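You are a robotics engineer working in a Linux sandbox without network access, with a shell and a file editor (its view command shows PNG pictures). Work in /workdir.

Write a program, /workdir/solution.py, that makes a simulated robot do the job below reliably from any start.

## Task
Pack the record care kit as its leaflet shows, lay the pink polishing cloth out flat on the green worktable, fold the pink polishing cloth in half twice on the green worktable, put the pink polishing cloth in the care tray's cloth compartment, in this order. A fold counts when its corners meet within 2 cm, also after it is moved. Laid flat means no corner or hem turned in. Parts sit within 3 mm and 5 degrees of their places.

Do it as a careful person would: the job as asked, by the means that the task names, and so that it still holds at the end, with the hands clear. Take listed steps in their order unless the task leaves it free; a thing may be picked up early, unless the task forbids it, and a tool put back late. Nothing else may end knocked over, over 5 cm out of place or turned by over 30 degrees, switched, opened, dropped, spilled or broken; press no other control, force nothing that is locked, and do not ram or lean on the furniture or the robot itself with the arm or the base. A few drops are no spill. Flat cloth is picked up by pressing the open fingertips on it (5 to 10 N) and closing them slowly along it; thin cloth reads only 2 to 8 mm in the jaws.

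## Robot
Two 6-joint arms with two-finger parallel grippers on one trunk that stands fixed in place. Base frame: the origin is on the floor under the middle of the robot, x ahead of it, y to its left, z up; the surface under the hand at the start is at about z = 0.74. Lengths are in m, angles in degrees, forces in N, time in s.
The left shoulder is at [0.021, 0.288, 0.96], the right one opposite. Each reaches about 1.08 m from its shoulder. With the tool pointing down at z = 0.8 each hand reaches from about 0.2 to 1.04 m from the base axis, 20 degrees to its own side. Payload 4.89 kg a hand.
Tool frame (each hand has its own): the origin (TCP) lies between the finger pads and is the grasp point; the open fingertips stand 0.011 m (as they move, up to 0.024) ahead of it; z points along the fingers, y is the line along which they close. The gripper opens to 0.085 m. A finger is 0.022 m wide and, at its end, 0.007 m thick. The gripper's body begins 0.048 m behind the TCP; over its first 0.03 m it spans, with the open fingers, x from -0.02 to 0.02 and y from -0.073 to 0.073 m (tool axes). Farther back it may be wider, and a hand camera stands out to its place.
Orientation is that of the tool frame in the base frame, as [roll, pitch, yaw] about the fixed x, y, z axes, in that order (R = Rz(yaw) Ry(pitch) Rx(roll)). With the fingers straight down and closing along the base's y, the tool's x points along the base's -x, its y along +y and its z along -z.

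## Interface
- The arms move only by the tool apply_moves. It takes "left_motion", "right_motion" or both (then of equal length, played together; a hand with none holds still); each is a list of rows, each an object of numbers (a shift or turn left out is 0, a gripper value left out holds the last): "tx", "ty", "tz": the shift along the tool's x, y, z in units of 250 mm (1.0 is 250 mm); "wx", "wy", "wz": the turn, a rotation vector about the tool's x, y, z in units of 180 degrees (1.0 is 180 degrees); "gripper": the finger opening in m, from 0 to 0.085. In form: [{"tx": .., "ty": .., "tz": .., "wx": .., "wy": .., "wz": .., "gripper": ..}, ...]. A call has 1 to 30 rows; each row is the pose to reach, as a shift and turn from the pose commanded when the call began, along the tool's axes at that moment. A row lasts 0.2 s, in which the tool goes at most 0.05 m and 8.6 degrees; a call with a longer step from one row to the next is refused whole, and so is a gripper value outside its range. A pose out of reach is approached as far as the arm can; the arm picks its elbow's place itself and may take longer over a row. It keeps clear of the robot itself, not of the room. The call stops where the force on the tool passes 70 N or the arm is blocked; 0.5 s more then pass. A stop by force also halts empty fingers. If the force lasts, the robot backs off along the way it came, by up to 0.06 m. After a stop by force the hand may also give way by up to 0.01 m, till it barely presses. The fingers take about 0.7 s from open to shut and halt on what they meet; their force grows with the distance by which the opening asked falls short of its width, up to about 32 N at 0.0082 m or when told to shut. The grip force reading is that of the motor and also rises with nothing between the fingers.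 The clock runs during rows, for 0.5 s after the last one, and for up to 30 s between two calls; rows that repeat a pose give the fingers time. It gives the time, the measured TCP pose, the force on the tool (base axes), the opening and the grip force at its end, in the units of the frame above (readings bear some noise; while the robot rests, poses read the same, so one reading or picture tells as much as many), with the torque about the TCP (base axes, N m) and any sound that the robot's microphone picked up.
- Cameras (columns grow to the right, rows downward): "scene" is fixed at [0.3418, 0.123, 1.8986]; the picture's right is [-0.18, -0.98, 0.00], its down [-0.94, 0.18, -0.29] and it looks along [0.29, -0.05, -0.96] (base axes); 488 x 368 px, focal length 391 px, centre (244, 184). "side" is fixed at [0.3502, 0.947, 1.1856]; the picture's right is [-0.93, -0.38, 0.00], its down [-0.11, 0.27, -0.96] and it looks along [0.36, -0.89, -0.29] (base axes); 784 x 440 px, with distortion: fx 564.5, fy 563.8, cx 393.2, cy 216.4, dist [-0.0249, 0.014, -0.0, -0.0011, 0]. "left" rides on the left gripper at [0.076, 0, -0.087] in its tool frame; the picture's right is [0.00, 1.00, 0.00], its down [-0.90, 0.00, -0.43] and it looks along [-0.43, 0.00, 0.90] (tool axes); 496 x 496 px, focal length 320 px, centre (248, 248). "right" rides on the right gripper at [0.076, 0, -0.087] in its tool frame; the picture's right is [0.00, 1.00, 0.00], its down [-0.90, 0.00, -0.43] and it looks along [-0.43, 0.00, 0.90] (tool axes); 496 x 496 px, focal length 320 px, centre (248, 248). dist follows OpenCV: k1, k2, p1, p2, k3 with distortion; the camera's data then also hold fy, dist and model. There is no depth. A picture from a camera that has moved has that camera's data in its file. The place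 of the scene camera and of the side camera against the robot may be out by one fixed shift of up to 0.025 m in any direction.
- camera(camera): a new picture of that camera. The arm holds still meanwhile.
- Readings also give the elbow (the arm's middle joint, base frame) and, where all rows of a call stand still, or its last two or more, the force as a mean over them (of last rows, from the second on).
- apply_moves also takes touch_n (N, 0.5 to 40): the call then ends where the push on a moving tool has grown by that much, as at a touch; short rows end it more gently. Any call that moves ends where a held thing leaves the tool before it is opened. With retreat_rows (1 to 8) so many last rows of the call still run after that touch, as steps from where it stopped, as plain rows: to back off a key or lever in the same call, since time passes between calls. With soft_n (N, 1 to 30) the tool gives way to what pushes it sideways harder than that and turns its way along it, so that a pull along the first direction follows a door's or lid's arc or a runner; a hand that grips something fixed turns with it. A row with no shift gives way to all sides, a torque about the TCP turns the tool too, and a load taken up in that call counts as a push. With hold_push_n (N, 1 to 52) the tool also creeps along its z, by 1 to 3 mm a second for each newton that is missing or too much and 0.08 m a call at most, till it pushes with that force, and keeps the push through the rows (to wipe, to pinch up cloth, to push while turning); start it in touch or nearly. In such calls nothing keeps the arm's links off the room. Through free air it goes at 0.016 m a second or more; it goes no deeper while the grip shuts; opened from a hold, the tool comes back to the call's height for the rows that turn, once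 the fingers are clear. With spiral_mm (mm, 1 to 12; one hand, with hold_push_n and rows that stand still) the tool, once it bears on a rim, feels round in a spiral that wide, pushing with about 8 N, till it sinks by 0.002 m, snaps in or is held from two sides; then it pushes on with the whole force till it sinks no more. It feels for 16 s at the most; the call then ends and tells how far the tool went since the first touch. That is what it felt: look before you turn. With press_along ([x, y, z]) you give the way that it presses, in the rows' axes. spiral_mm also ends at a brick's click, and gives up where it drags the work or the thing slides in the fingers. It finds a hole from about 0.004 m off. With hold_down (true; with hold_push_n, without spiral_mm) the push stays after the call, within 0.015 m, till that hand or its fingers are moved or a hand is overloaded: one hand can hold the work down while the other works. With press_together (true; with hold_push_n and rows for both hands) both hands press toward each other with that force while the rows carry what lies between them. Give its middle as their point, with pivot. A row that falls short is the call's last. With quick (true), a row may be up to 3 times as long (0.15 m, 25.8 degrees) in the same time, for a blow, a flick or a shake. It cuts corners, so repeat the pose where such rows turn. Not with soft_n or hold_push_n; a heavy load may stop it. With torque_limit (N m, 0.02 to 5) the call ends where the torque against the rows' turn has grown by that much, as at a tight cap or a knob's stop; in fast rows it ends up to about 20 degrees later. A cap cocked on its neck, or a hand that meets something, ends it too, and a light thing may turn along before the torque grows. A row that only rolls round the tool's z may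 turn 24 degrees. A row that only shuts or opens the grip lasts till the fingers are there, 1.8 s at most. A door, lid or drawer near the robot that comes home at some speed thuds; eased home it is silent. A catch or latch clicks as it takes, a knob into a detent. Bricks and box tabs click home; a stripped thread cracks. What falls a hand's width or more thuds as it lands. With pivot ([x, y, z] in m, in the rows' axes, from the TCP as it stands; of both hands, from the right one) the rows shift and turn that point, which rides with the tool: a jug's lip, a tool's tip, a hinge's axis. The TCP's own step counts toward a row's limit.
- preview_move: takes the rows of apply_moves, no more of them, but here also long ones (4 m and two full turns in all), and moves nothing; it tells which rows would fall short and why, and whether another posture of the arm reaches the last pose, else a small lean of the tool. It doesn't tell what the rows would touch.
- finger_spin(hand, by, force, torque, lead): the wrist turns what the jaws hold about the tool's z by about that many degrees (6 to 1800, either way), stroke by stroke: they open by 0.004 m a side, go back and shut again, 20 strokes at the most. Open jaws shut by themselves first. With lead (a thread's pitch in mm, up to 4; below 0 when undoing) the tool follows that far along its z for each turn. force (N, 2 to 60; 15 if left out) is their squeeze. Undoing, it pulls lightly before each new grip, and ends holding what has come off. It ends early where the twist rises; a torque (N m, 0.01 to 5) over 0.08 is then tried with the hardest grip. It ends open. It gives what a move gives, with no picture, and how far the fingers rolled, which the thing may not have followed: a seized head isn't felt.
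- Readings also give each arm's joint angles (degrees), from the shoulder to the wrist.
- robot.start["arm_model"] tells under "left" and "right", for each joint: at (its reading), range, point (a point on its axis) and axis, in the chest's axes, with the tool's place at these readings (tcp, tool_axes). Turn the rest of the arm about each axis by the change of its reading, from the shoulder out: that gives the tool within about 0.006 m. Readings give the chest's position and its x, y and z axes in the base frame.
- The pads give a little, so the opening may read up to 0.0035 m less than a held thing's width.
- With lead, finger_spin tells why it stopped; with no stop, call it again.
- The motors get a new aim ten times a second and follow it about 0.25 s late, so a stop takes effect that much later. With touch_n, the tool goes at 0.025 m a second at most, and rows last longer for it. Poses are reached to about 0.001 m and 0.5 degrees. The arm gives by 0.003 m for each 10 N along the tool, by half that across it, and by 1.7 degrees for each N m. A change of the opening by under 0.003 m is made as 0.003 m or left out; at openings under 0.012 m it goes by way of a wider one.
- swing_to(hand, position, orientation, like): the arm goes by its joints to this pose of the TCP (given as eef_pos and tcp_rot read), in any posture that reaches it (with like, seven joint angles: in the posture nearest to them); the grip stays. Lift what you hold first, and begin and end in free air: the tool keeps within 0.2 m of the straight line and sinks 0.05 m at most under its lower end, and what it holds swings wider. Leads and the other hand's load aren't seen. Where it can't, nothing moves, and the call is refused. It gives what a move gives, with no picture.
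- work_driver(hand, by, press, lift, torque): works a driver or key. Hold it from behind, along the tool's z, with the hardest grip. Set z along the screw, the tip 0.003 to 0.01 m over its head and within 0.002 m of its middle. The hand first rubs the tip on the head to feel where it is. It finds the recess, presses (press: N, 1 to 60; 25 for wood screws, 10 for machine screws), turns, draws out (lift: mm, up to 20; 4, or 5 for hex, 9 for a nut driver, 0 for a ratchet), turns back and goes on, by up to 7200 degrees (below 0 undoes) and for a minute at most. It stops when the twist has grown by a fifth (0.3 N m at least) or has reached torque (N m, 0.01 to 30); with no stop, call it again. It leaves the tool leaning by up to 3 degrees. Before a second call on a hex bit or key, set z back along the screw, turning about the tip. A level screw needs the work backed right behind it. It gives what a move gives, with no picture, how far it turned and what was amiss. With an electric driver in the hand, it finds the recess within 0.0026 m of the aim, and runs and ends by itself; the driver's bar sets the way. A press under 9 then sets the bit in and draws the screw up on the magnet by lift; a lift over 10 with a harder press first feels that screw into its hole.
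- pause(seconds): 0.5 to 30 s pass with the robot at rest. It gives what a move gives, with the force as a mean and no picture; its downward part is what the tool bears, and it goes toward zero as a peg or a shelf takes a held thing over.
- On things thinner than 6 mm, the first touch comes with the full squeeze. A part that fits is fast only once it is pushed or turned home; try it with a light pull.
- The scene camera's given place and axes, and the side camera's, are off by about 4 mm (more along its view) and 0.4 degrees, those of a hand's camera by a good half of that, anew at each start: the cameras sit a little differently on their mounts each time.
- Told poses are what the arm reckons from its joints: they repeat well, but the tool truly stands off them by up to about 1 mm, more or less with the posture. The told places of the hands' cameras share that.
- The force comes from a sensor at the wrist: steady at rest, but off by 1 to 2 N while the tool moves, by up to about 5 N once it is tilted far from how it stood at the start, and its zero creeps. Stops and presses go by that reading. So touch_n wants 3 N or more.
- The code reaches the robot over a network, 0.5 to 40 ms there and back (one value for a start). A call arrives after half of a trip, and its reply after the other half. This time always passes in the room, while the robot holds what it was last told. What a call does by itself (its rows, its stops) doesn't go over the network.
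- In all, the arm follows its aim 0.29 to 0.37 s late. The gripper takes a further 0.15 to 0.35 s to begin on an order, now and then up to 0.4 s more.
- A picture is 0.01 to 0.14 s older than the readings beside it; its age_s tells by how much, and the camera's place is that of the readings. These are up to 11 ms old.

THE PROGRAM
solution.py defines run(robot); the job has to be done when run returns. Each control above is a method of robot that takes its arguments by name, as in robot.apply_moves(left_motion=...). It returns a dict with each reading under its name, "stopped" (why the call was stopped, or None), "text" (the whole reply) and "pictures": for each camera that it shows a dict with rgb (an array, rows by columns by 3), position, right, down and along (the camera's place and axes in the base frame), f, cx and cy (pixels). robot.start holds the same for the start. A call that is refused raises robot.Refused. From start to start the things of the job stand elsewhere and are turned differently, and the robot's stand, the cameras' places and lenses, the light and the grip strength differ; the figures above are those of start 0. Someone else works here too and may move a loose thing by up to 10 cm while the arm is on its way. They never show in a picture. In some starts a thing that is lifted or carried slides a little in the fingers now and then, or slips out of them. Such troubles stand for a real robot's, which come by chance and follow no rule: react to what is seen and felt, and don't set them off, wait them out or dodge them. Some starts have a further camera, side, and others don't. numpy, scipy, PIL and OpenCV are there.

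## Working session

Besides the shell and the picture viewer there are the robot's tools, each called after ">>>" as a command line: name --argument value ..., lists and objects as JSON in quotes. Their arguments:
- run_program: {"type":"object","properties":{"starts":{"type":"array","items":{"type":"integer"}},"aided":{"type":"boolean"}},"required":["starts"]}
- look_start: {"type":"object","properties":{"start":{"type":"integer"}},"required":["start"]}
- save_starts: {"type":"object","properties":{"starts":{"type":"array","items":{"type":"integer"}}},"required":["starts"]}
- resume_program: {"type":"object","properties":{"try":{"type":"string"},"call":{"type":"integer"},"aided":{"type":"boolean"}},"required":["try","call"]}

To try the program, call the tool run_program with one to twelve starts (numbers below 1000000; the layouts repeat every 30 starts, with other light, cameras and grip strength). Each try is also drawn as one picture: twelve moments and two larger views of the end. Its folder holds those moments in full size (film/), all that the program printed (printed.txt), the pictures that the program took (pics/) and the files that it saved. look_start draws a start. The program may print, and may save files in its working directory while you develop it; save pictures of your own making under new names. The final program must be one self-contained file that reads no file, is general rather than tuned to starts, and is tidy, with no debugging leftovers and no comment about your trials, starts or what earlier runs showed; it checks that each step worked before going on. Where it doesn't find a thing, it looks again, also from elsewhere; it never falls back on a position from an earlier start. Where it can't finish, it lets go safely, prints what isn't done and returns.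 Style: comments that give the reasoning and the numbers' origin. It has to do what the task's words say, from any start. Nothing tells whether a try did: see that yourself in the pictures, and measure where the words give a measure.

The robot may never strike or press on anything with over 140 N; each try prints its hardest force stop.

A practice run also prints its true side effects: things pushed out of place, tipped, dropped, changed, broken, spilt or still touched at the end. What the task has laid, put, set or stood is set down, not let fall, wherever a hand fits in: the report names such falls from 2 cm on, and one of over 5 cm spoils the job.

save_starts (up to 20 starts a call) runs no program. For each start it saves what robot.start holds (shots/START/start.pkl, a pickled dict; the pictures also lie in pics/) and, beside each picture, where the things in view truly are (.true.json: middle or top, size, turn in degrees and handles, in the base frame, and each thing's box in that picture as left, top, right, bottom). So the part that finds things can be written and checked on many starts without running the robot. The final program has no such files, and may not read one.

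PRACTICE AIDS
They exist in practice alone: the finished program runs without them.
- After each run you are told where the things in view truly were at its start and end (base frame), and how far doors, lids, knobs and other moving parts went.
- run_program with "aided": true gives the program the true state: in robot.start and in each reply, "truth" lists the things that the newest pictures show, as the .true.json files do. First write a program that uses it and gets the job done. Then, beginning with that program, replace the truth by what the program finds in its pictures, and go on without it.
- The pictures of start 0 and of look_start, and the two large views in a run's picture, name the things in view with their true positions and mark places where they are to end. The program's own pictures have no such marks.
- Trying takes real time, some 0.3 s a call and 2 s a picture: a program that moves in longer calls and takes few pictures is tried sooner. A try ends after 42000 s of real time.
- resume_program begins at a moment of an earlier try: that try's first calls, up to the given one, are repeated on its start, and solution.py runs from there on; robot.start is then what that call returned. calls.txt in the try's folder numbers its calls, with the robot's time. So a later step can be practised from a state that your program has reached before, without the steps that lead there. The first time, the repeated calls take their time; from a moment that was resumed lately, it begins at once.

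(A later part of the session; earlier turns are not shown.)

```bash
cd /workdir && cat src/00_head.py src/10_arms.py && cat dev/c1.py dev/cl.sh dev/cs.py dev/build.sh
```

```text
"""Pack the record care kit, lay the polishing cloth flat, fold it twice and stow it.

Lengths are in metres and angles in degrees; poses are 4 x 4 matrices in the base frame.
"""
import collections
import copy
import functools
import itertools

import cv2
import numpy as np
from scipy import ndimage, optimize
from scipy.spatial.transform import Rotation

HANDS = ("left", "right")
OTHER = {"left": "right", "right": "left"}
UP = np.array([0.0, 0.0, 1.0])


class GiveUp(Exception):
    """A step cannot be finished; the message says what is left undone."""


# ------------------------------------------------------------------------------------------------
# Geometry
# ------------------------------------------------------------------------------------------------

def unit(vector):
    vector = np.asarray(vector, float)
    return vector / np.maximum(np.linalg.norm(vector, axis=-1, keepdims=True), 1e-12)


def dist(a, b):
    return np.linalg.norm(np.asarray(a) - np.asarray(b), axis=-1)


def wrap(angle, period=360.0):
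    return (angle + period / 2) % period - period / 2


def bearing(vector):
    return np.degrees(np.arctan2(vector[1], vector[0]))


def toward(angle):
    """The level unit vector with that bearing, as (x, y)."""
    return np.array([np.cos(np.radians(angle)), np.sin(np.radians(angle))])


def spin(axis, angle):
    return Rotation.from_rotvec(unit(axis) * np.radians(angle)).as_matrix()


def angle_between(a, b):
    return np.degrees(np.arccos(np.clip(unit(a) @ unit(b), -1.0, 1.0)))


def swing(a, b):
    """The smallest rotation that takes direction a to direction b."""
    axis = np.cross(a, b)
    return spin(axis if np.linalg.norm(axis) > 1e-9 else [1, 0, 0], angle_between(a, b))


def pose(position, rotation=np.eye(3)):
    result = np.eye(4)
    result[:3, :3], result[:3, 3] = rotation, position
    return result


def shifted(frame, shift):
    return pose(frame[:3, 3] + shift, frame[:3, :3])


def at_height(frame, z):
    return pose([*frame[:2, 3], z], frame[:3, :3])


def apply(frame, points):
    return np.asarray(points) @ frame[:3, :3].T + frame[:3, 3]


def inverse(frame):
    return pose(-frame[:3, :3].T @ frame[:3, 3], frame[:3, :3].T)


def nudged(frame, change):
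    """The frame shifted by change[:3] and turned about its own origin by the vector change[3:]."""
    return pose(frame[:3, 3] + change[:3], Rotation.from_rotvec(change[3:]).as_matrix() @ frame[:3, :3])


def turn_between(a, b):
    return np.degrees(Rotation.from_matrix(a[:3, :3].T @ b[:3, :3]).magnitude())


# ------------------------------------------------------------------------------------------------
# Arms
# ------------------------------------------------------------------------------------------------

DOWN = np.diag([-1.0, 1.0, -1.0])   # fingers down, closing along y, camera on the robot's side
WIDE_OPEN = 0.085
# Lengths read off arm_model. The wrist lies beside the plane of upper arm and forearm.
SHOULDER_Z, ARM_LENGTH, WRIST_OFFSET, WRIST_LINK, WRIST_TO_TCP = 0.96, 0.425 + 0.392, 0.133, 0.100, 0.242
WRIST_RANGE = 168.0                 # the last joint has +-175 degrees


def tool(position, yaw=0.0, lean=(0.0, 0.0)):
    """Fingers down, turned by yaw; lean is a level vector (degrees long) that the body tips toward."""
    return pose(position, spin([-lean[1], lean[0], 0], np.hypot(*lean)) @ spin(UP, yaw) @ DOWN)


def fingertip(opening):
    """How far the fingertips stand ahead of the TCP: 11 mm open, 24 mm shut, on a 57 mm link's arc."""
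    link = 0.05715
    return 0.024 - link * (0.9957 - np.sqrt(1 - ((opening / 2 - 0.0053) / link) ** 2))


class Arms:
    """Moves the hands through base-frame poses. Rows count from the last commanded pose, so that is kept."""

    def __init__(self, robot):
        self.robot = robot
        self.reply = robot.start
        self.axis = {hand: np.array(robot.start["arm_model"][hand]["point"][0][:2]) for hand in HANDS}
        self.aim = {hand: self.pose(hand) for hand in HANDS}

    def pose(self, hand):
        rotation = Rotation.from_euler("xyz", self.reply[hand + "_tcp_rot"], degrees=True)
        return pose(self.reply[hand + "_eef_pos"], rotation.as_matrix())

    def gap(self, hand):
        return self.reply[hand + "_finger_gap"]

    def force(self, hand):
        return np.array(self.reply[hand + "_ft_force"])

    def slack_yaw(self, hand, position):
        """The yaw at which the wrist's last joint is in the middle of its range there."""
        reach = np.asarray(position)[:2] - self.axis[hand]
        beside = np.degrees(np.arcsin(min(WRIST_OFFSET / np.linalg.norm(reach), 0.9)))
        return bearing(reach) + (beside if hand == "left" else -beside)

    def stretch(self, hand, frame):
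        """The share of their joint length that upper arm and forearm have to span for this tool pose."""
        wrist = apply(frame, [0, 0, -WRIST_TO_TCP])
        radius = np.sqrt(max(dist(wrist[:2], self.axis[hand]) ** 2 - WRIST_OFFSET ** 2, 0))
        # The link before the wrist lies in the arm's plane, square to the tool.
        link = WRIST_LINK * unit([-frame[2, 2], frame[:2, 2] @ toward(self.slack_yaw(hand, wrist))])
        return dist([radius, wrist[2] - SHOULDER_Z], link) / ARM_LENGTH

    def split(self, hand, frame):
        """A tool pose's lean (a rotation vector) and its yaw, unwrapped into the wrist's range."""
        lean = swing(UP, -frame[:3, 2])
        middle = self.slack_yaw(hand, frame[:3, 3])
        yaw = bearing(-(lean.T @ frame[:3, 0]))
        return Rotation.from_matrix(lean).as_rotvec(), middle + wrap(yaw - middle)

    def wrist_allows(self, hand, frame):
        return abs(self.split(hand, frame)[1] - self.slack_yaw(hand, frame[:3, 3])) < WRIST_RANGE

    def rows_needed(self, hand, start, goal, step, turn):
        (lean_a, yaw_a), (lean_b, yaw_b) = self.split(hand, start), self.split(hand, goal)
        sweep = np.degrees(dist(lean_a, lean_b)), abs(yaw_b - yaw_a)
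        angle = np.hypot(*sweep) + 0.4 * min(sweep)
        return max(1, int(np.ceil(max(dist(start[:3, 3], goal[:3, 3]) / step, angle / turn))))

    def line(self, hand, start, goal, count):
        """Poses on the straight way to the goal; the yaw goes round the way that the wrist can."""
        (lean_a, yaw_a), (lean_b, yaw_b) = self.split(hand, start), self.split(hand, goal)
        return [pose(start[:3, 3] + s * (goal[:3, 3] - start[:3, 3]),
                     Rotation.from_rotvec(lean_a + s * (lean_b - lean_a)).as_matrix()
                     @ spin(UP, yaw_a + s * (yaw_b - yaw_a)) @ DOWN)
                for s in np.arange(1, count + 1) / count]

    def route(self, goals, step=0.048, turn=8.2):
        """For each hand, poses through its list of goals; both hands reach each goal together."""
        goals = {hand: way if isinstance(way, list) else [way] for hand, way in goals.items()}
        tracks = {hand: [self.aim[hand]] for hand in goals}
        for leg in zip(*goals.values()):
            count = max(self.rows_needed(hand, tracks[hand][-1], goal, step, turn)
                        for hand, goal in zip(goals, leg))
            for hand, goal in zip(goals, leg):
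                tracks[hand] += self.line(hand, tracks[hand][-1], goal, count)
        return {hand: track[1:] for hand, track in tracks.items()}

    def rows(self, hand, track, openings=None):
        rows = []
        for index, frame in enumerate(track):
            change = inverse(self.aim[hand]) @ frame
            values = [*change[:3, 3] / 0.25, *Rotation.from_matrix(change[:3, :3]).as_rotvec() / np.pi]
            rows.append(dict(zip(("tx", "ty", "tz", "wx", "wy", "wz"), map(float, values))))
            if openings is not None and openings[index] is not None:
                rows[-1]["gripper"] = float(np.clip(openings[index], 0.0, WIDE_OPEN))
        return rows

    def play(self, tracks, grip=None, **options):
        """Run the tracks, a pose a row, and tell whether they were run to their end.

        grip gives a hand's opening: one value for all rows, or a list with one for each.
        """
        count = len(next(iter(tracks.values())))
        openings = {hand: value if isinstance(value, list) else [value] * count
                    for hand, value in (grip or {}).items()}
        for first in range(0, count, 30):
            chunk = slice(first, first + 30)
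            motions = {hand + "_motion": self.rows(hand, track[chunk], openings.get(hand, [None] * count)[chunk])
                       for hand, track in tracks.items()}
            self.reply = self.robot.apply_moves(**motions, **options)
            goals = {hand: track[chunk][-1] for hand, track in tracks.items()}
            # A row that falls short ends the call without notice, so the poses are compared.
            arrived = not self.reply["stopped"] and all(
                dist(self.pose(hand)[:3, 3], goal[:3, 3]) < 0.006 and turn_between(self.pose(hand), goal) < 3
                for hand, goal in goals.items())
            # The commanded pose is never told. Readings scatter round it by 0.5 mm, so after a plain
            # move it is put halfway between goal and reading, and errors die away instead of adding up.
            for hand, goal in goals.items():
                plain = arrived and "hold_push_n" not in options
                self.aim[hand] = self.line(hand, goal, self.pose(hand), 2)[0] if plain else self.pose(hand)
            if not arrived:
                return False
        return True

    def move(self, grip=None, step=0.048, turn=8.2, settle=0, options=None, **goals):
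        """Straight moves through the given poses (left=..., right=...), then `settle` rows at rest."""
        tracks = {hand: track + track[-1:] * settle for hand, track in self.route(goals, step, turn).items()}
        return self.play(tracks, grip, **(options or {}))

    def travel(self, grip=None, **goals):
        """A brisk move through free air, with a row at rest so that a picture can follow."""
        return self.move(grip, step=0.075, turn=20.0, settle=1, options={"quick": True}, **goals)

    def set_grip(self, **openings):
        return self.play({hand: [self.aim[hand]] for hand in openings}, openings)

    def can_reach(self, **goals):
        """Whether the hands would get through these poses, by the robot's own preview."""
        tracks = self.route(goals, step=0.25, turn=60.0)
        reply = self.robot.preview_move(**{hand + "_motion": self.rows(hand, track)
                                           for hand, track in tracks.items()})
        return not any("fall short" in key for key in reply)


def truth(tag):
    t = TRUTH.get('pink polishing cloth')
    if not t: return np.zeros((4, 3))
    C = np.array(t['own_corners']); d = lambda i, j: '%.0f' % (1000 * dist(C[i], C[j]))
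    log('CLOTH', tag, *['%.0f,%.0f,%.0f' % tuple((c - [0, 0, TABLE_Z]) * 1000) for c in C], 'open', t['lies_open'], 'top %.0f' % (1000 * (t['top_z'] - TABLE_Z)), 'd', d(0, 1), d(1, 2), d(2, 3), d(3, 0), 'x', d(0, 2), d(1, 3)); LAST[:] = C; return C
LAST = np.zeros((4, 3))
def who(tip):
    d = dist(LAST[:, :2], tip); return '*%d' % d.argmin() if d.min() < 0.015 else '-'
_see = ClothHands.see
def see(self, *a, **k):
    o = _see(self, *a, **k); C = truth('see'); q = o.quad()
    log('  OUT sides', (dist(q, np.roll(q, -1, 0)) * 1000).round(), 'span', *['%.0f' % (1000 * o.span(o.axis(w))) for w in (AHEAD, LEFT)], 'area %.3f' % (o.area / CLOTH_SIDE ** 2), o.real.all(), *['%.0f,%.0f:%.2f%s' % (*c.tip * 1000, c.chance, who(c.tip)) for c in sorted(o.corners(), key=lambda c: -c.chance)[:5]])
    return o
ClothHands.see = see
_lg = ClothHands.let_go
def lg(self, *hands, **kw):
    SPY[0].camera('scene'); truth('letgo'); _lg(self, *hands, **kw)
ClothHands.let_go = lg
_dr = ClothHands.drape
def dr(self, hands, *a, **kw):
    SPY[0].camera('side' if 'side' in SPY[0].start.get('pictures', {'side': 1}) else 'scene'); truth('hanging')
    log('  GRIP', *['%s:%s/%.0f' % (h[0], dist(LAST, self.tip(h)).argmin(), 1000 * dist(LAST, self.tip(h)).min()) for h in hands], '%.0f' % (1000 * dist(*map(self.tip, HANDS))), a[0])
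    return _dr(self, hands, *a, **kw)
ClothHands.drape = dr
_pi = ClothHands.pinch
def pi(self, pinches, force):
    _pi(self, pinches, force)
    log('  PINCH', *['%s %.0f,%.0f g%.0f lean%.0f -> %.1f;' % (h[0], *tip_of(p.frame)[:2] * 1000, p.opening * 1000, angle_between(p.frame[:3, 2], -UP), 1000 * self.arms.gap(h)) for h, p in pinches.items()])
ClothHands.pinch = pi
_su = ClothHands.survey
def su(self):
    _su(self); log('SPOT', self.spot, self.far_x, TRUTH.get('green worktable', {}).get('top'))
ClothHands.survey = su
_ft = Folder.fold_twice
def ft(self, *a):
    r = _ft(self, *a); log('  STAYED', getattr(self, 'stayed', None)); return r
Folder.fold_twice = ft
trace(Flattener, 'spread', 'pull', 'draw', 'lay_flat', enter=True); trace(Folder, 'fold_once', 'fold_twice', 'stow', 'put_away', enter=True); trace(ClothHands, 'take', 'drape')
FLATTEN_ROUNDS = 9; FOLD_TRIES = 2
def run(robot):
    r = Spy(robot); SPY.append(r); bench = Bench(r)
    try:
        bench.take_stock(); _pickle.dump((bench.mount, bench.tray), open('mount.pkl', 'wb'))
        if not _os.environ.get('NOPACK'): Packer(bench).pack_all(); log('PACKED'); report_parts()
        Folder(bench).finish(); log('DONE')
    except GiveUp as e: log('GIVEUP', e)
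    except Exception:
        import traceback; log('CRASH', traceback.format_exc())
    r.camera('scene'); truth('end'); report_parts()
#!/bin/bash
# cl.sh RUN [from,to] [width]: the cloth story
grep -E "^SPOT|^CLOTH (see|end)|OUT|^> (spread|pull|fold|stow|draw)|^< drape.*False|^< (lay_flat|put_away)|PINCH|GRIP|^DONE|STAYED|GIVEUP|CRASH|Error|OVERS|stopped" /workdir/runs/$1/log.txt | sed -n '/^SPOT/,$p' | grep -v "'touch_n': 3" | sed "s/real [0-9/]* //; s/ the commanded pose.*//; s/('[lr]'.*//; s/{left,right},{left,right},//; s/^CLOTH //" | cut -c1-${3:-170} | sed -n "${2:-1,60}p"
"""cs.py: all 'see' results of runs, straightened, with true corners.  cs.py cols first last RUN..."""
import sys,re,runpy,pickle; from util import *
G=runpy.run_path('/workdir/solution.py'); G=G['run'].__globals__
def sees(run):
    out=[];pic=None;L=open(f'/workdir/runs/{run}/log.txt').read().split('\n')
    try: mount=pickle.load(open(f'/workdir/runs/{run}/mount.pkl','rb'))[0]
    except Exception: mount={}
    for i,l in enumerate(L):
        m=re.search(r'pic v(\d+) (left|right)',l)
        if m: pic=int(m[1])
        if l.startswith('CLOTH see'):
            C=np.array([[float(x) for x in c.split(',')] for c in l.split()[2:6]])/1000
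            act=next((x for x in L[i+1:] if x.startswith(('> ','FLAT','CLOTH see'))),'')
            out.append(dict(run=run,pic=pic,C=C,open=float(l.split()[7]),act=act,mount=mount))
    return out
def view(e):
    d=load(f"/workdir/runs/{e['run']}/v{e['pic']:03d}.pkl"); return G['View'](d['pic'],e['mount'].get(d['camera'],np.eye(4)),d['last'].get(d['camera']+'_finger_gap',.085))
def top(e,size=0.36,cell=0.0012,marks=True):
    V=view(e); o=G['Outline'].find(V); mid=o.middle if o else e['C'][:,:2].mean(0); P=G['Plan'](mid-size/2,mid+size/2,cell)
    im=np.ascontiguousarray(P.straighten(V,V.rgb,.742)[0][::-1,::-1].clip(0,255).astype('u1')); n=P.shape[0]
    px=lambda p:tuple(int(v) for v in (n-1-P.index(p))[::-1])
    if marks:
        for k,c in enumerate(e['C']): cv2.putText(im,str(k),px(c[:2]),0,.4,(255,255,255) if c[2]<.004 else (0,255,255),1); cv2.circle(im,px(c[:2]),1,(255,255,255),-1)
    return im,px,V,o
if __name__=='__main__':
    cols,a,b=map(int,sys.argv[1:4]); ims=[];lab=[]
    for run in sys.argv[4:]:
        S=sees(run)
        for k in range(a,b+1):
            if k<len(S): ims.append(top(S[k])[0]); lab.append(f"{run[9:]}#{k} {S[k]['open']} {S[k]['act'][2:9]}")
            elif b-a+1==cols: ims.append(np.zeros((10,10,3),'u1')); lab.append('')
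    sheet(ims,cols,labels=lab)
#!/bin/bash
cd /workdir; cat $(ls src/*.py | grep -v 90_run) dev/shim.py dev/trace.py "$@" > solution.py
```

```bash
cd /workdir && ls; ls runs 2>/dev/null | tail -30; dev/cl.sh 035_start8 | cut -c1-330 | head -120
```

```text
__pycache__
dev
pics
runs
shots
solution.py
src
src_v034
start0
t1.py
t2.py
029_start18
030_start18
031_start18
032_start18
033_start18
034_start0
034_start10
034_start12
034_start14
034_start16
034_start19
034_start2
034_start23
034_start28
034_start3
034_start6
034_start7
035_start0
035_start12
035_start13
035_start16
035_start2
035_start21
035_start23
035_start26
035_start28
035_start6
035_start7
035_start8
mock
SPOT [0.58 0.2 ] 0.875 [0.62, -0.18, 0.74]
see 704,432,2 715,345,4 736,227,1 580,340,1 open 0.33 top 57 d 88 120 193 154 x 207 135
  OUT sides [174. 132. 104. 191.] span 175 224 area 0.318 True 582,341:0.66*3 703,431:0.47*0 747,410:0.22- 739,227:0.22*2 718,265:0.04-
> pull ([0.582 0.341],[-0.893  0.451],101.3,0.657,0.675)
  PINCH l 597,334 g66 lean0 -> 2.9;
> draw left,67.86,False
see 501,308,1 615,370,1 694,131,1 456,80,3 open 0.71 top 39 d 130 252 243 232 x 262 331
  OUT sides [249. 154. 229. 244.] span 247 265 area 0.701 True 692,133:0.74*2 614,372:0.70*1 454,84:0.60*3 475,311:0.38-
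> spread [1. 0.]
  PINCH l 607,357 g66 lean0 -> 2.9; r 679,141 g66 lean0 -> 3.2;
  GRIP l:1/14 r:2/9 228 [1. 0.]
see 472,353,1 720,333,1 704,82,5 451,96,1 open 0.98 top 10 d 249 252 253 258 x 357 359
  OUT sides [249. 257. 252. 251.] span 253 257 area 0.972 True 471,354:0.72*0 451,98:0.66*3 720,334:0.62*1 700,86:0.34*2
< lay_flat  -> .
> fold_once 
  PINCH l 594,333 g36 lean0 -> 2.9; r 577,99 g36 lean0 -> 2.3;
  GRIP l:1/113 r:2/114 234 [-1. -0.]
see 591,329,1 592,328,2 592,71,6 592,71,1 open 0.52 top 8 d 2 257 5 258 x 258 257
  OUT sides [126. 257. 128. 259.] span 131 259 area 0.506 True 464,328:0.72- 591,329:0.64*0 463,70:0.49- 591,71:0.48*2
> fold_twice [-0. -1.]
  PINCH l 527,90 g46 lean10 -> 2.3;
  STAYED (np.float32(0.0), np.int64(42))
see 585,331,1 588,329,2 572,353,1 590,334,2 open 0.27 top 41 d 4 29 26 6 x 26 5
  OUT sides [148. 116. 115. 132.] span 141 147 area 0.272 True 596,208:0.18- 459,319:0.17- 461,208:0.17- 568,353:0.16*2 589,332:0.14*3
see 585,331,1 588,329,2 572,353,1 590,334,2 open 0.27 top 41 d 4 29 26 6 x 26 5
  OUT sides [147. 116. 116. 133.] span 142 149 area 0.274 True 564,354:0.23*2 461,207:0.19- 459,318:0.19- 596,207:0.17- 588,333:0.14*3
> spread [-1. -0.]
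 [260] apply 8 {'hold_push_n': 7.0} t 394.7 stopped in row 4 (right hand): the held thing left the tool;
  PINCH l 558,339 g66 lean0 -> 2.9; r 473,218 g66 lean0 -> 3.6;
  GRIP l:2/15 r:1/121 149 [-1. -0.]
see 597,187,4 575,209,1 450,288,2 479,288,1 open 0.29 top 36 d 31 148 29 155 x 178 124
  OUT sides [178.  84. 118. 163.] span 166 190 area 0.280 True 443,288:0.71*2 441,115:0.56- 593,188:0.54*0 401,221:0.47- 479,286:0.43*3
> pull ([0.443 0.288],[-0.53   0.848],80,0.7086,0.037)
  PINCH l 457,264 g42 lean0 -> 12.1;
  PINCH l 451,275 g66 lean0 -> 4.0;
> draw left,45,True
see 621,285,6 597,285,1 475,88,1 470,95,1 open 0.38 top 40 d 25 232 9 243 x 245 229
  OUT sides [125. 239. 112. 175.] span 190 255 area 0.373 True 466,83:0.73*2 701,217:0.51- 596,283:0.19*1 623,285:0.19*0
> spread [-1. -0.]
  PINCH l 604,270 g66 lean0 -> 2.0; r 479,93 g66 lean0 -> 3.2;
  GRIP l:0/18 r:2/1 222 [-1. -0.]
see 453,333,8 448,339,1 455,88,1 446,87,1 open 0.46 top 33 d 10 251 9 246 x 245 252
  OUT sides [122. 261.  82. 251.] span 130 262 area 0.453 True 446,339:0.70*1 445,78:0.64*3 568,324:0.58- 524,76:0.41-
> spread [1. 0.]
 [317] apply 8 {'hold_push_n': 7.0} t 511.3 stopped in row 4 (right hand): the held thing left the tool;
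 [318] apply 8 {'hold_push_n': 7.0} t 513.1 stopped in row 4 (right hand): the held thing left the tool;
  PINCH l 555,315 g66 lean0 -> 3.2; r 516,90 g66 lean0 -> 1.6;
  GRIP l:1/66 r:3/97 236 [1. 0.]
see 604,347,9 596,350,1 575,95,1 588,93,3 open 0.49 top 27 d 12 256 13 255 x 254 257
  OUT sides [118. 255. 128. 255.] span 136 259 area 0.488 True 711,343:0.71- 595,351:0.65*1 702,88:0.33- 574,97:0.29*2
> spread [-1. -0.]
  PINCH l 611,328 g42 lean0 -> 2.3; r 595,115 g42 lean0 -> 1.6;
  GRIP l:0/20 r:3/16 211 [-1. -0.]
see 445,319,14 691,323,1 693,65,4 443,84,1 open 0.94 top 17 d 246 258 251 235 x 355 344
  OUT sides [257. 249. 239. 250.] span 260 259 area 0.937 True 689,324:0.77*1 437,323:0.73*0 444,85:0.71*3 692,66:0.67*2
> spread [1. 0.]
  PINCH l 678,312 g66 lean0 -> 2.3; r 681,77 g66 lean0 -> 2.3;
  GRIP l:1/2 r:2/11 234 [1. 0.]
see 474,333,9 718,316,1 712,76,8 467,77,1 open 0.93 top 18 d 245 240 245 256 x 350 347
  OUT sides [244. 257. 246. 238.] span 250 258 area 0.924 True 465,77:0.73*3 471,335:0.71*0 712,83:0.68*2 715,319:0.39*1
```

```bash
cd /workdir/dev && python cs.py 5 0 9 035_start8 035_start21 && cp /tmp/m.png /tmp/a.png; ./cl.sh 035_start21 1,40
```

```text
SPOT [0.58 0.25] 0.9749999999999999 [0.72, -0.13, 0.74]
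see 782,467,1 788,376,1 846,293,1 676,363,1 open 0.31 top 64 d 91 101 184 148 x 185 113
  OUT sides [185. 154. 155.  88.] span 196 195 area 0.299 True 676,361:0.64*3 846,292:0.63*2 783,465:0.45*0 831,454:0.36- 774,239:0.22-
> pull ([0.676 0.361],[-0.942  0.336],98.49,0.6429,0.655)
  PINCH l 691,356 g66 lean0 -> 7.4;
> draw left,48.44,False
see 583,360,1 713,369,1 713,120,1 467,136,2 open 0.81 top 21 d 130 249 247 252 x 273 339
  OUT sides [185. 260. 241. 249.] span 244 267 area 0.813 True 714,120:0.70*2 714,369:0.67*1 530,385:0.62- 472,133:0.51*3
> spread [1. 0.]
  PINCH l 702,359 g66 lean0 -> 2.0; r 703,132 g66 lean0 -> 2.0;
  GRIP l:1/12 r:2/4 230 [1. 0.]
see 472,391,1 723,380,7 723,133,1 468,132,1 open 0.98 top 12 d 251 247 255 259 x 360 356
  OUT sides [253. 258. 252. 249.] span 256 258 area 0.975 True 474,390:0.80*0 471,133:0.65*3 728,382:0.65*1 722,130:0.47*2
< lay_flat  -> .
> fold_once 
  PINCH l 600,376 g36 lean0 -> 2.3; r 596,143 g36 lean0 -> 2.3;
  GRIP l:1/114 r:2/113 232 [-1. -0.]
see 591,380,2 592,376,3 592,121,2 591,122,1 open 0.51 top 9 d 4 255 2 258 x 259 254
  OUT sides [126. 257. 128. 259.] span 130 259 area 0.502 True 466,378:0.76- 592,379:0.67*0 593,119:0.62*2 465,121:0.50-
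> fold_twice [-0. -1.]
  PINCH l 529,140 g46 lean10 -> 1.6;
  STAYED (np.float32(12.0), np.int64(42))
see 592,382,2 593,377,3 555,305,11 581,125,7 open 0.46 top 32 d 5 82 182 257 x 86 252
  OUT sides [126. 188. 137. 256.] span 185 257 area 0.447 True 468,384:0.75- 594,381:0.69*0 582,124:0.56*3 463,200:0.03-
see 592,382,2 593,377,3 555,305,11 581,125,7 open 0.46 top 32 d 5 82 182 257 x 86 252
  OUT sides [126. 188. 138. 257.] span 186 258 area 0.450 True 467,384:0.75- 594,380:0.69*0 582,123:0.52*3 463,200:0.07- 531,131:0.06-
> spread [1. 0.]
  PINCH l 583,369 g66 lean0 -> 2.7; r 572,135 g66 lean0 -> 1.6;
  GRIP l:0/16 r:3/20 233 [1. 0.]
see 713,371,15 712,377,16 650,317,12 710,131,14 open 0.44 top 31 d 6 86 195 240 x 83 246
  OUT sides [121. 191. 138. 254.] span 181 255 area 0.413 True 596,384:0.69- 716,379:0.69*1 714,124:0.50*3 589,193:0.10-
> spread [1. 0.]
 [277] apply 8 {'hold_push_n': 7.0} t 405.4 stopped in row 4 (right hand): the held thing left the tool;
  PINCH l 704,368 g66 lean0 -> 4.7; r 703,136 g66 lean0 -> 2.0;
  GRIP l:0/17 r:3/21 233 [1. 0.]
see 714,370,15 713,379,15 645,320,13 709,130,12 open 0.43 top 31 d 9 90 200 240 x 85 249
  OUT sides [123. 189. 136. 256.] span 179 256 area 0.410 True 597,386:0.70- 722,384:0.63*1 711,125:0.47*3 592,195:0.10-
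> spread [1. 0.]
 [297] apply 8 {'hold_push_n': 7.0} t 447.3 stopped in row 4 (left hand): the held thing left the tool;
  PINCH l 711,373 g66 lean0 -> 3.1; r 701,137 g66 lean0 -> 2.3;
```

View /tmp/a.png

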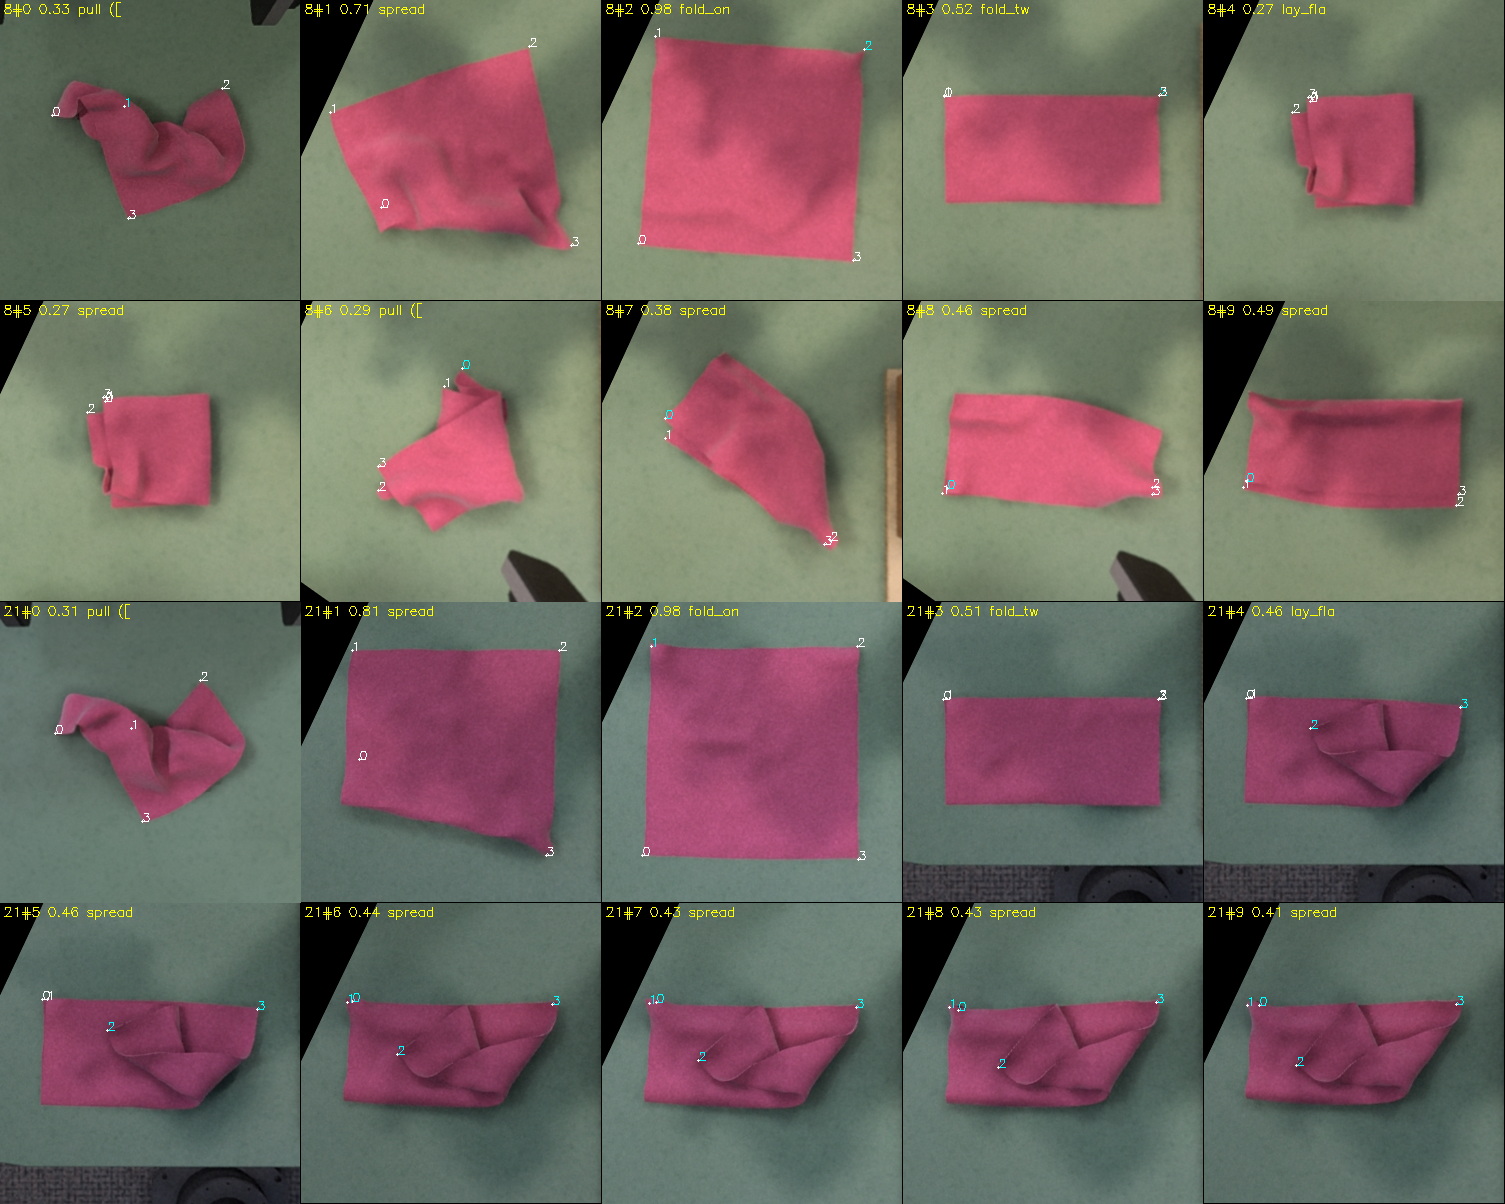

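```bash
cd /workdir/dev && python cs.py 5 0 9 035_start0 035_start13 && cp /tmp/m.png /tmp/a.png; python cs.py 5 0 9 035_start2 035_start7 && cp /tmp/m.png /tmp/b.png
```

```text
(no output)
```

View /tmp/a.png

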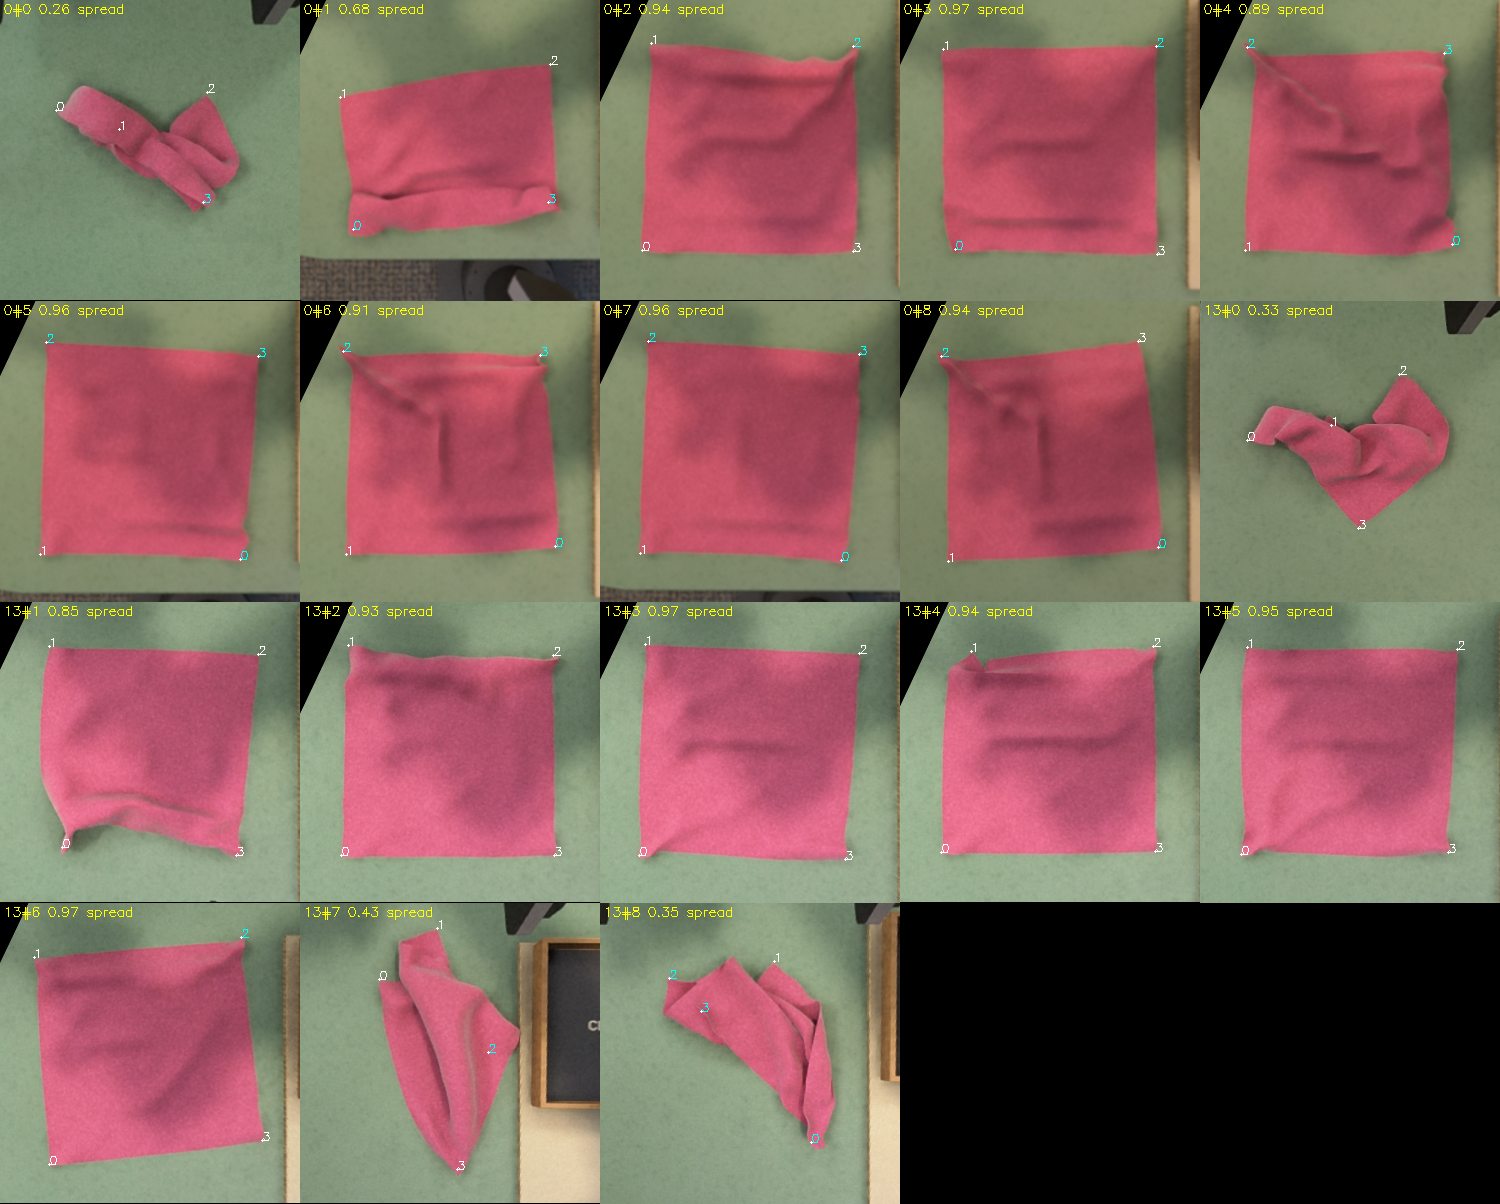

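View /tmp/b.png

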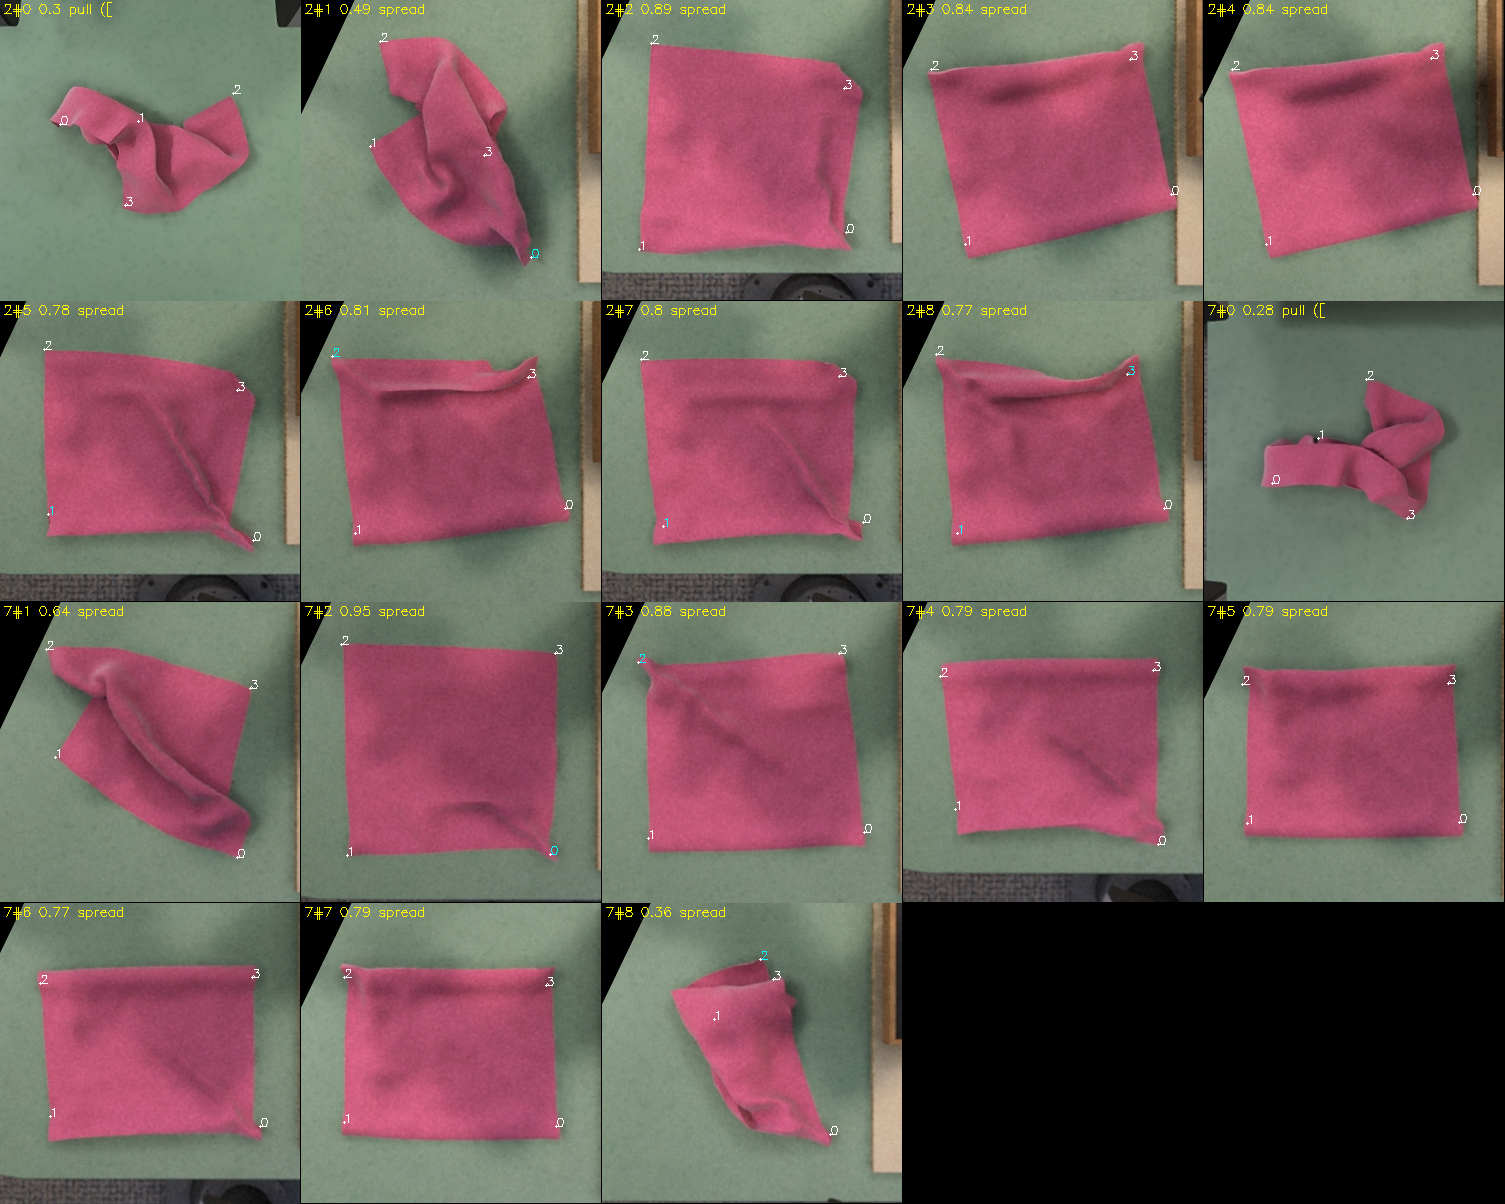

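```bash
cd /workdir/dev && cat sh.py crop.py; grep -E "pic v.*side|^CLOTH (hanging|letgo|see)|GRIP|PINCH" ../runs/035_start7/log.txt | cut -c1-150 | head -60; ls ../runs/035_start7 | head -20
```

```text
import sys; from util import *
# sh.py cols scale run:n,n,n ...
cols=int(sys.argv[1]); sc=float(sys.argv[2]); ims=[];lab=[]
for a in sys.argv[3:]:
    r,ns=a.split(':')
    for n in ns.split(','):
        if '-' in n: rng=range(int(n.split('-')[0]),int(n.split('-')[1])+1)
        else: rng=[int(n)]
        for k in rng:
            d=load(f'/workdir/runs/{r}/v{k:03d}.pkl'); ims.append(d['pic']['rgb']); lab.append(f"{r[4:]} v{k} {d['tag']}")
sheet(ims,cols,scale=sc,labels=lab)
import sys; from util import *
# crop.py cols scale x0 y0 x1 y1 run:n,n-m
cols=int(sys.argv[1]); sc=float(sys.argv[2]); x0,y0,x1,y1=map(int,sys.argv[3:7]); ims=[];lab=[]
for a in sys.argv[7:]:
    r,ns=a.split(':')
    for n in ns.split(','):
        rng=range(int(n.split('-')[0]),int(n.split('-')[1])+1) if '-' in n else [int(n)]
        for k in rng:
            d=load(f'/workdir/runs/{r}/v{k:03d}.pkl'); im=d['pic']['rgb'][y0:y1,x0:x1]; ims.append((255*(im/255.)**0.7).astype('uint8')); lab.append(f"{r[4:]} v{k} {d['tag']}")
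sheet(ims,cols,scale=sc,labels=lab)
CLOTH see 802,539,1 857,484,1 927,426,1 761,377,1 open 0.28 top 50 d 78 91 173 167 x 169 144
  PINCH l 810,540 g66 lean0 -> 2.0;
CLOTH letgo 476,188,4 589,406,1 717,416,1 671,172,1 open 0.6 top 51 d 246 128 248 196 x 332 248
CLOTH see 469,187,1 589,406,1 718,417,1 671,172,1 open 0.64 top 35 d 250 129 249 203 x 339 248
  PINCH l 592,390 g66 lean0 -> 2.0; r 483,194 g66 lean0 -> 2.8;
 [210] pic v059 side spread:{left,right},{left,right
CLOTH hanging 731,177,312 741,414,291 740,414,59 754,167,75 open 0.14 top 312 d 238 232 248 238 x 347 328
  GRIP l:1/7 r:0/28 235 [-1. -0.]
CLOTH letgo 456,181,34 461,413,12 698,423,1 687,167,1 open 0.88 top 34 d 233 237 256 234 x 344 334
CLOTH see 446,173,22 444,416,3 698,423,1 687,167,1 open 0.95 top 22 d 244 254 256 242 x 356 348
  PINCH l 688,410 g66 lean0 -> 2.5; r 676,178 g66 lean0 -> 2.5;
 [229] pic v062 side spread:{left,right},{left,right
CLOTH hanging 426,194,61 386,443,89 428,426,292 412,190,287 open 0.15 top 306 d 254 208 237 226 x 327 322
  GRIP l:2/11 r:3/14 239 [1. 0.]
CLOTH letgo 502,160,1 494,420,1 709,426,13 692,192,8 open 0.82 top 27 d 260 215 235 193 x 337 302
CLOTH see 502,161,1 494,420,1 706,432,13 716,190,1 open 0.88 top 20 d 259 213 243 216 x 339 320
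  PINCH l 499,399 g42 lean0 -> 0.0; r 504,179 g42 lean0 -> 2.5;
  PINCH l 490,408 g66 lean0 -> 3.1;
 [252] pic v065 side spread:{left,right},{left,right
CLOTH hanging 720,170,273 741,415,272 732,409,81 768,161,106 open 0.14 top 301 d 246 191 252 174 x 307 305
  GRIP l:1/13 r:0/27 227 [-1. -0.]
CLOTH letgo 435,170,2 465,409,1 627,435,1 635,179,1 open 0.76 top 24 d 241 164 256 200 x 327 286
CLOTH see 426,173,1 468,416,1 627,434,1 635,179,1 open 0.79 top 17 d 247 160 255 209 x 329 290
  PINCH l 633,423 g66 lean0 -> 2.8; r 639,183 g66 lean0 -> 2.5;
 [272] pic v068 side spread:{left,right},{left,right
CLOTH hanging 399,177,82 416,424,94 423,423,267 412,193,285 open 0.15 top 301 d 248 173 231 204 x 309 300
  GRIP l:2/19 r:3/15 235 [1. 0.]
CLOTH letgo 519,169,1 518,425,1 691,430,1 692,193,6 open 0.75 top 24 d 256 173 237 175 x 313 290
CLOTH see 519,169,1 518,424,1 685,430,1 686,182,1 open 0.79 top 19 d 255 167 248 168 x 309 295
  PINCH l 522,408 g42 lean0 -> 0.0; r 522,185 g42 lean0 -> 2.5;
  PINCH l 515,417 g66 lean0 -> 2.8;
 [295] pic v071 side spread:{left,right},{left,right
CLOTH hanging 724,167,270 742,413,273 718,413,102 766,172,103 open 0.16 top 302 d 247 173 246 172 x 298 296
  GRIP l:1/13 r:0/28 227 [-1. -0.]
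CLOTH letgo 453,166,9 470,416,1 626,430,1 633,175,1 open 0.74 top 24 d 251 157 255 180 x 316 291
CLOTH see 454,165,1 467,418,1 626,430,1 633,175,1 open 0.77 top 19 d 253 159 255 179 x 316 294
  PINCH l 631,422 g66 lean0 -> 3.1; r 638,180 g66 lean0 -> 2.0;
 [314] pic v074 side spread:{left,right},{left,right
CLOTH hanging 397,173,89 424,422,95 418,415,285 409,193,287 open 0.13 top 304 d 251 190 222 199 x 312 299
  GRIP l:2/7 r:3/18 239 [1. 0.]
CLOTH letgo 516,173,1 521,429,1 699,415,6 690,192,7 open 0.74 top 26 d 256 179 223 175 x 303 291
CLOTH see 516,173,1 521,428,1 695,428,2 686,185,1 open 0.79 top 19 d 255 174 243 170 x 312 294
  PINCH l 525,411 g42 lean0 -> 0.8; r 521,189 g42 lean0 -> 2.5;
CLOTH letgo 726,171,321 716,420,316 719,391,129 754,156,174 open 0.14 top 358 d 249 189 242 150 x 292 302
CLOTH letgo 474,166,9 610,307,1 682,252,9 660,240,2 open 0.35 top 35 d 196 91 26 200 x 225 84
CLOTH see 472,168,1 610,307,1 682,252,9 658,236,1 open 0.36 top 35 d 196 91 30 198 x 226 86
  PINCH l 668,257 g66 lean0 -> 2.8; r 471,182 g66 lean0 -> 2.5;
 [355] pic v080 side spread:{left,right},{left,right
CLOTH hanging 428,188,286 416,297,95 426,410,298 418,401,288 open 0.16 top 304 d 220 233 16 213 x 222 219
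  GRIP l:3/7 r:0/9 211 [1. 0.]
CLOTH letgo 707,187,6 517,307,1 705,410,19 697,402,9 open 0.44 top 38 d 225 215 15 215 x 223 204
calls.txt
film
film.png
held009.pkl
held015.pkl
held016.pkl
held017.pkl
held021.pkl
held025.pkl
held029.pkl
held034.pkl
held038.pkl
held042.pkl
held046.pkl
held050.pkl
log.txt
mount.pkl
pics
printed.txt
solution.py
```

```bash
cd /workdir/dev && python crop.py 4 1.2 230 60 560 360 035_start7:59,62,65,68,71,74 035_start21:$(grep -E "pic v.*side" ../runs/035_start21/log.txt | sed 's/.*pic v0*//; s/ .*//' | head -6 | paste -sd,)
```

```text
(no output)
```

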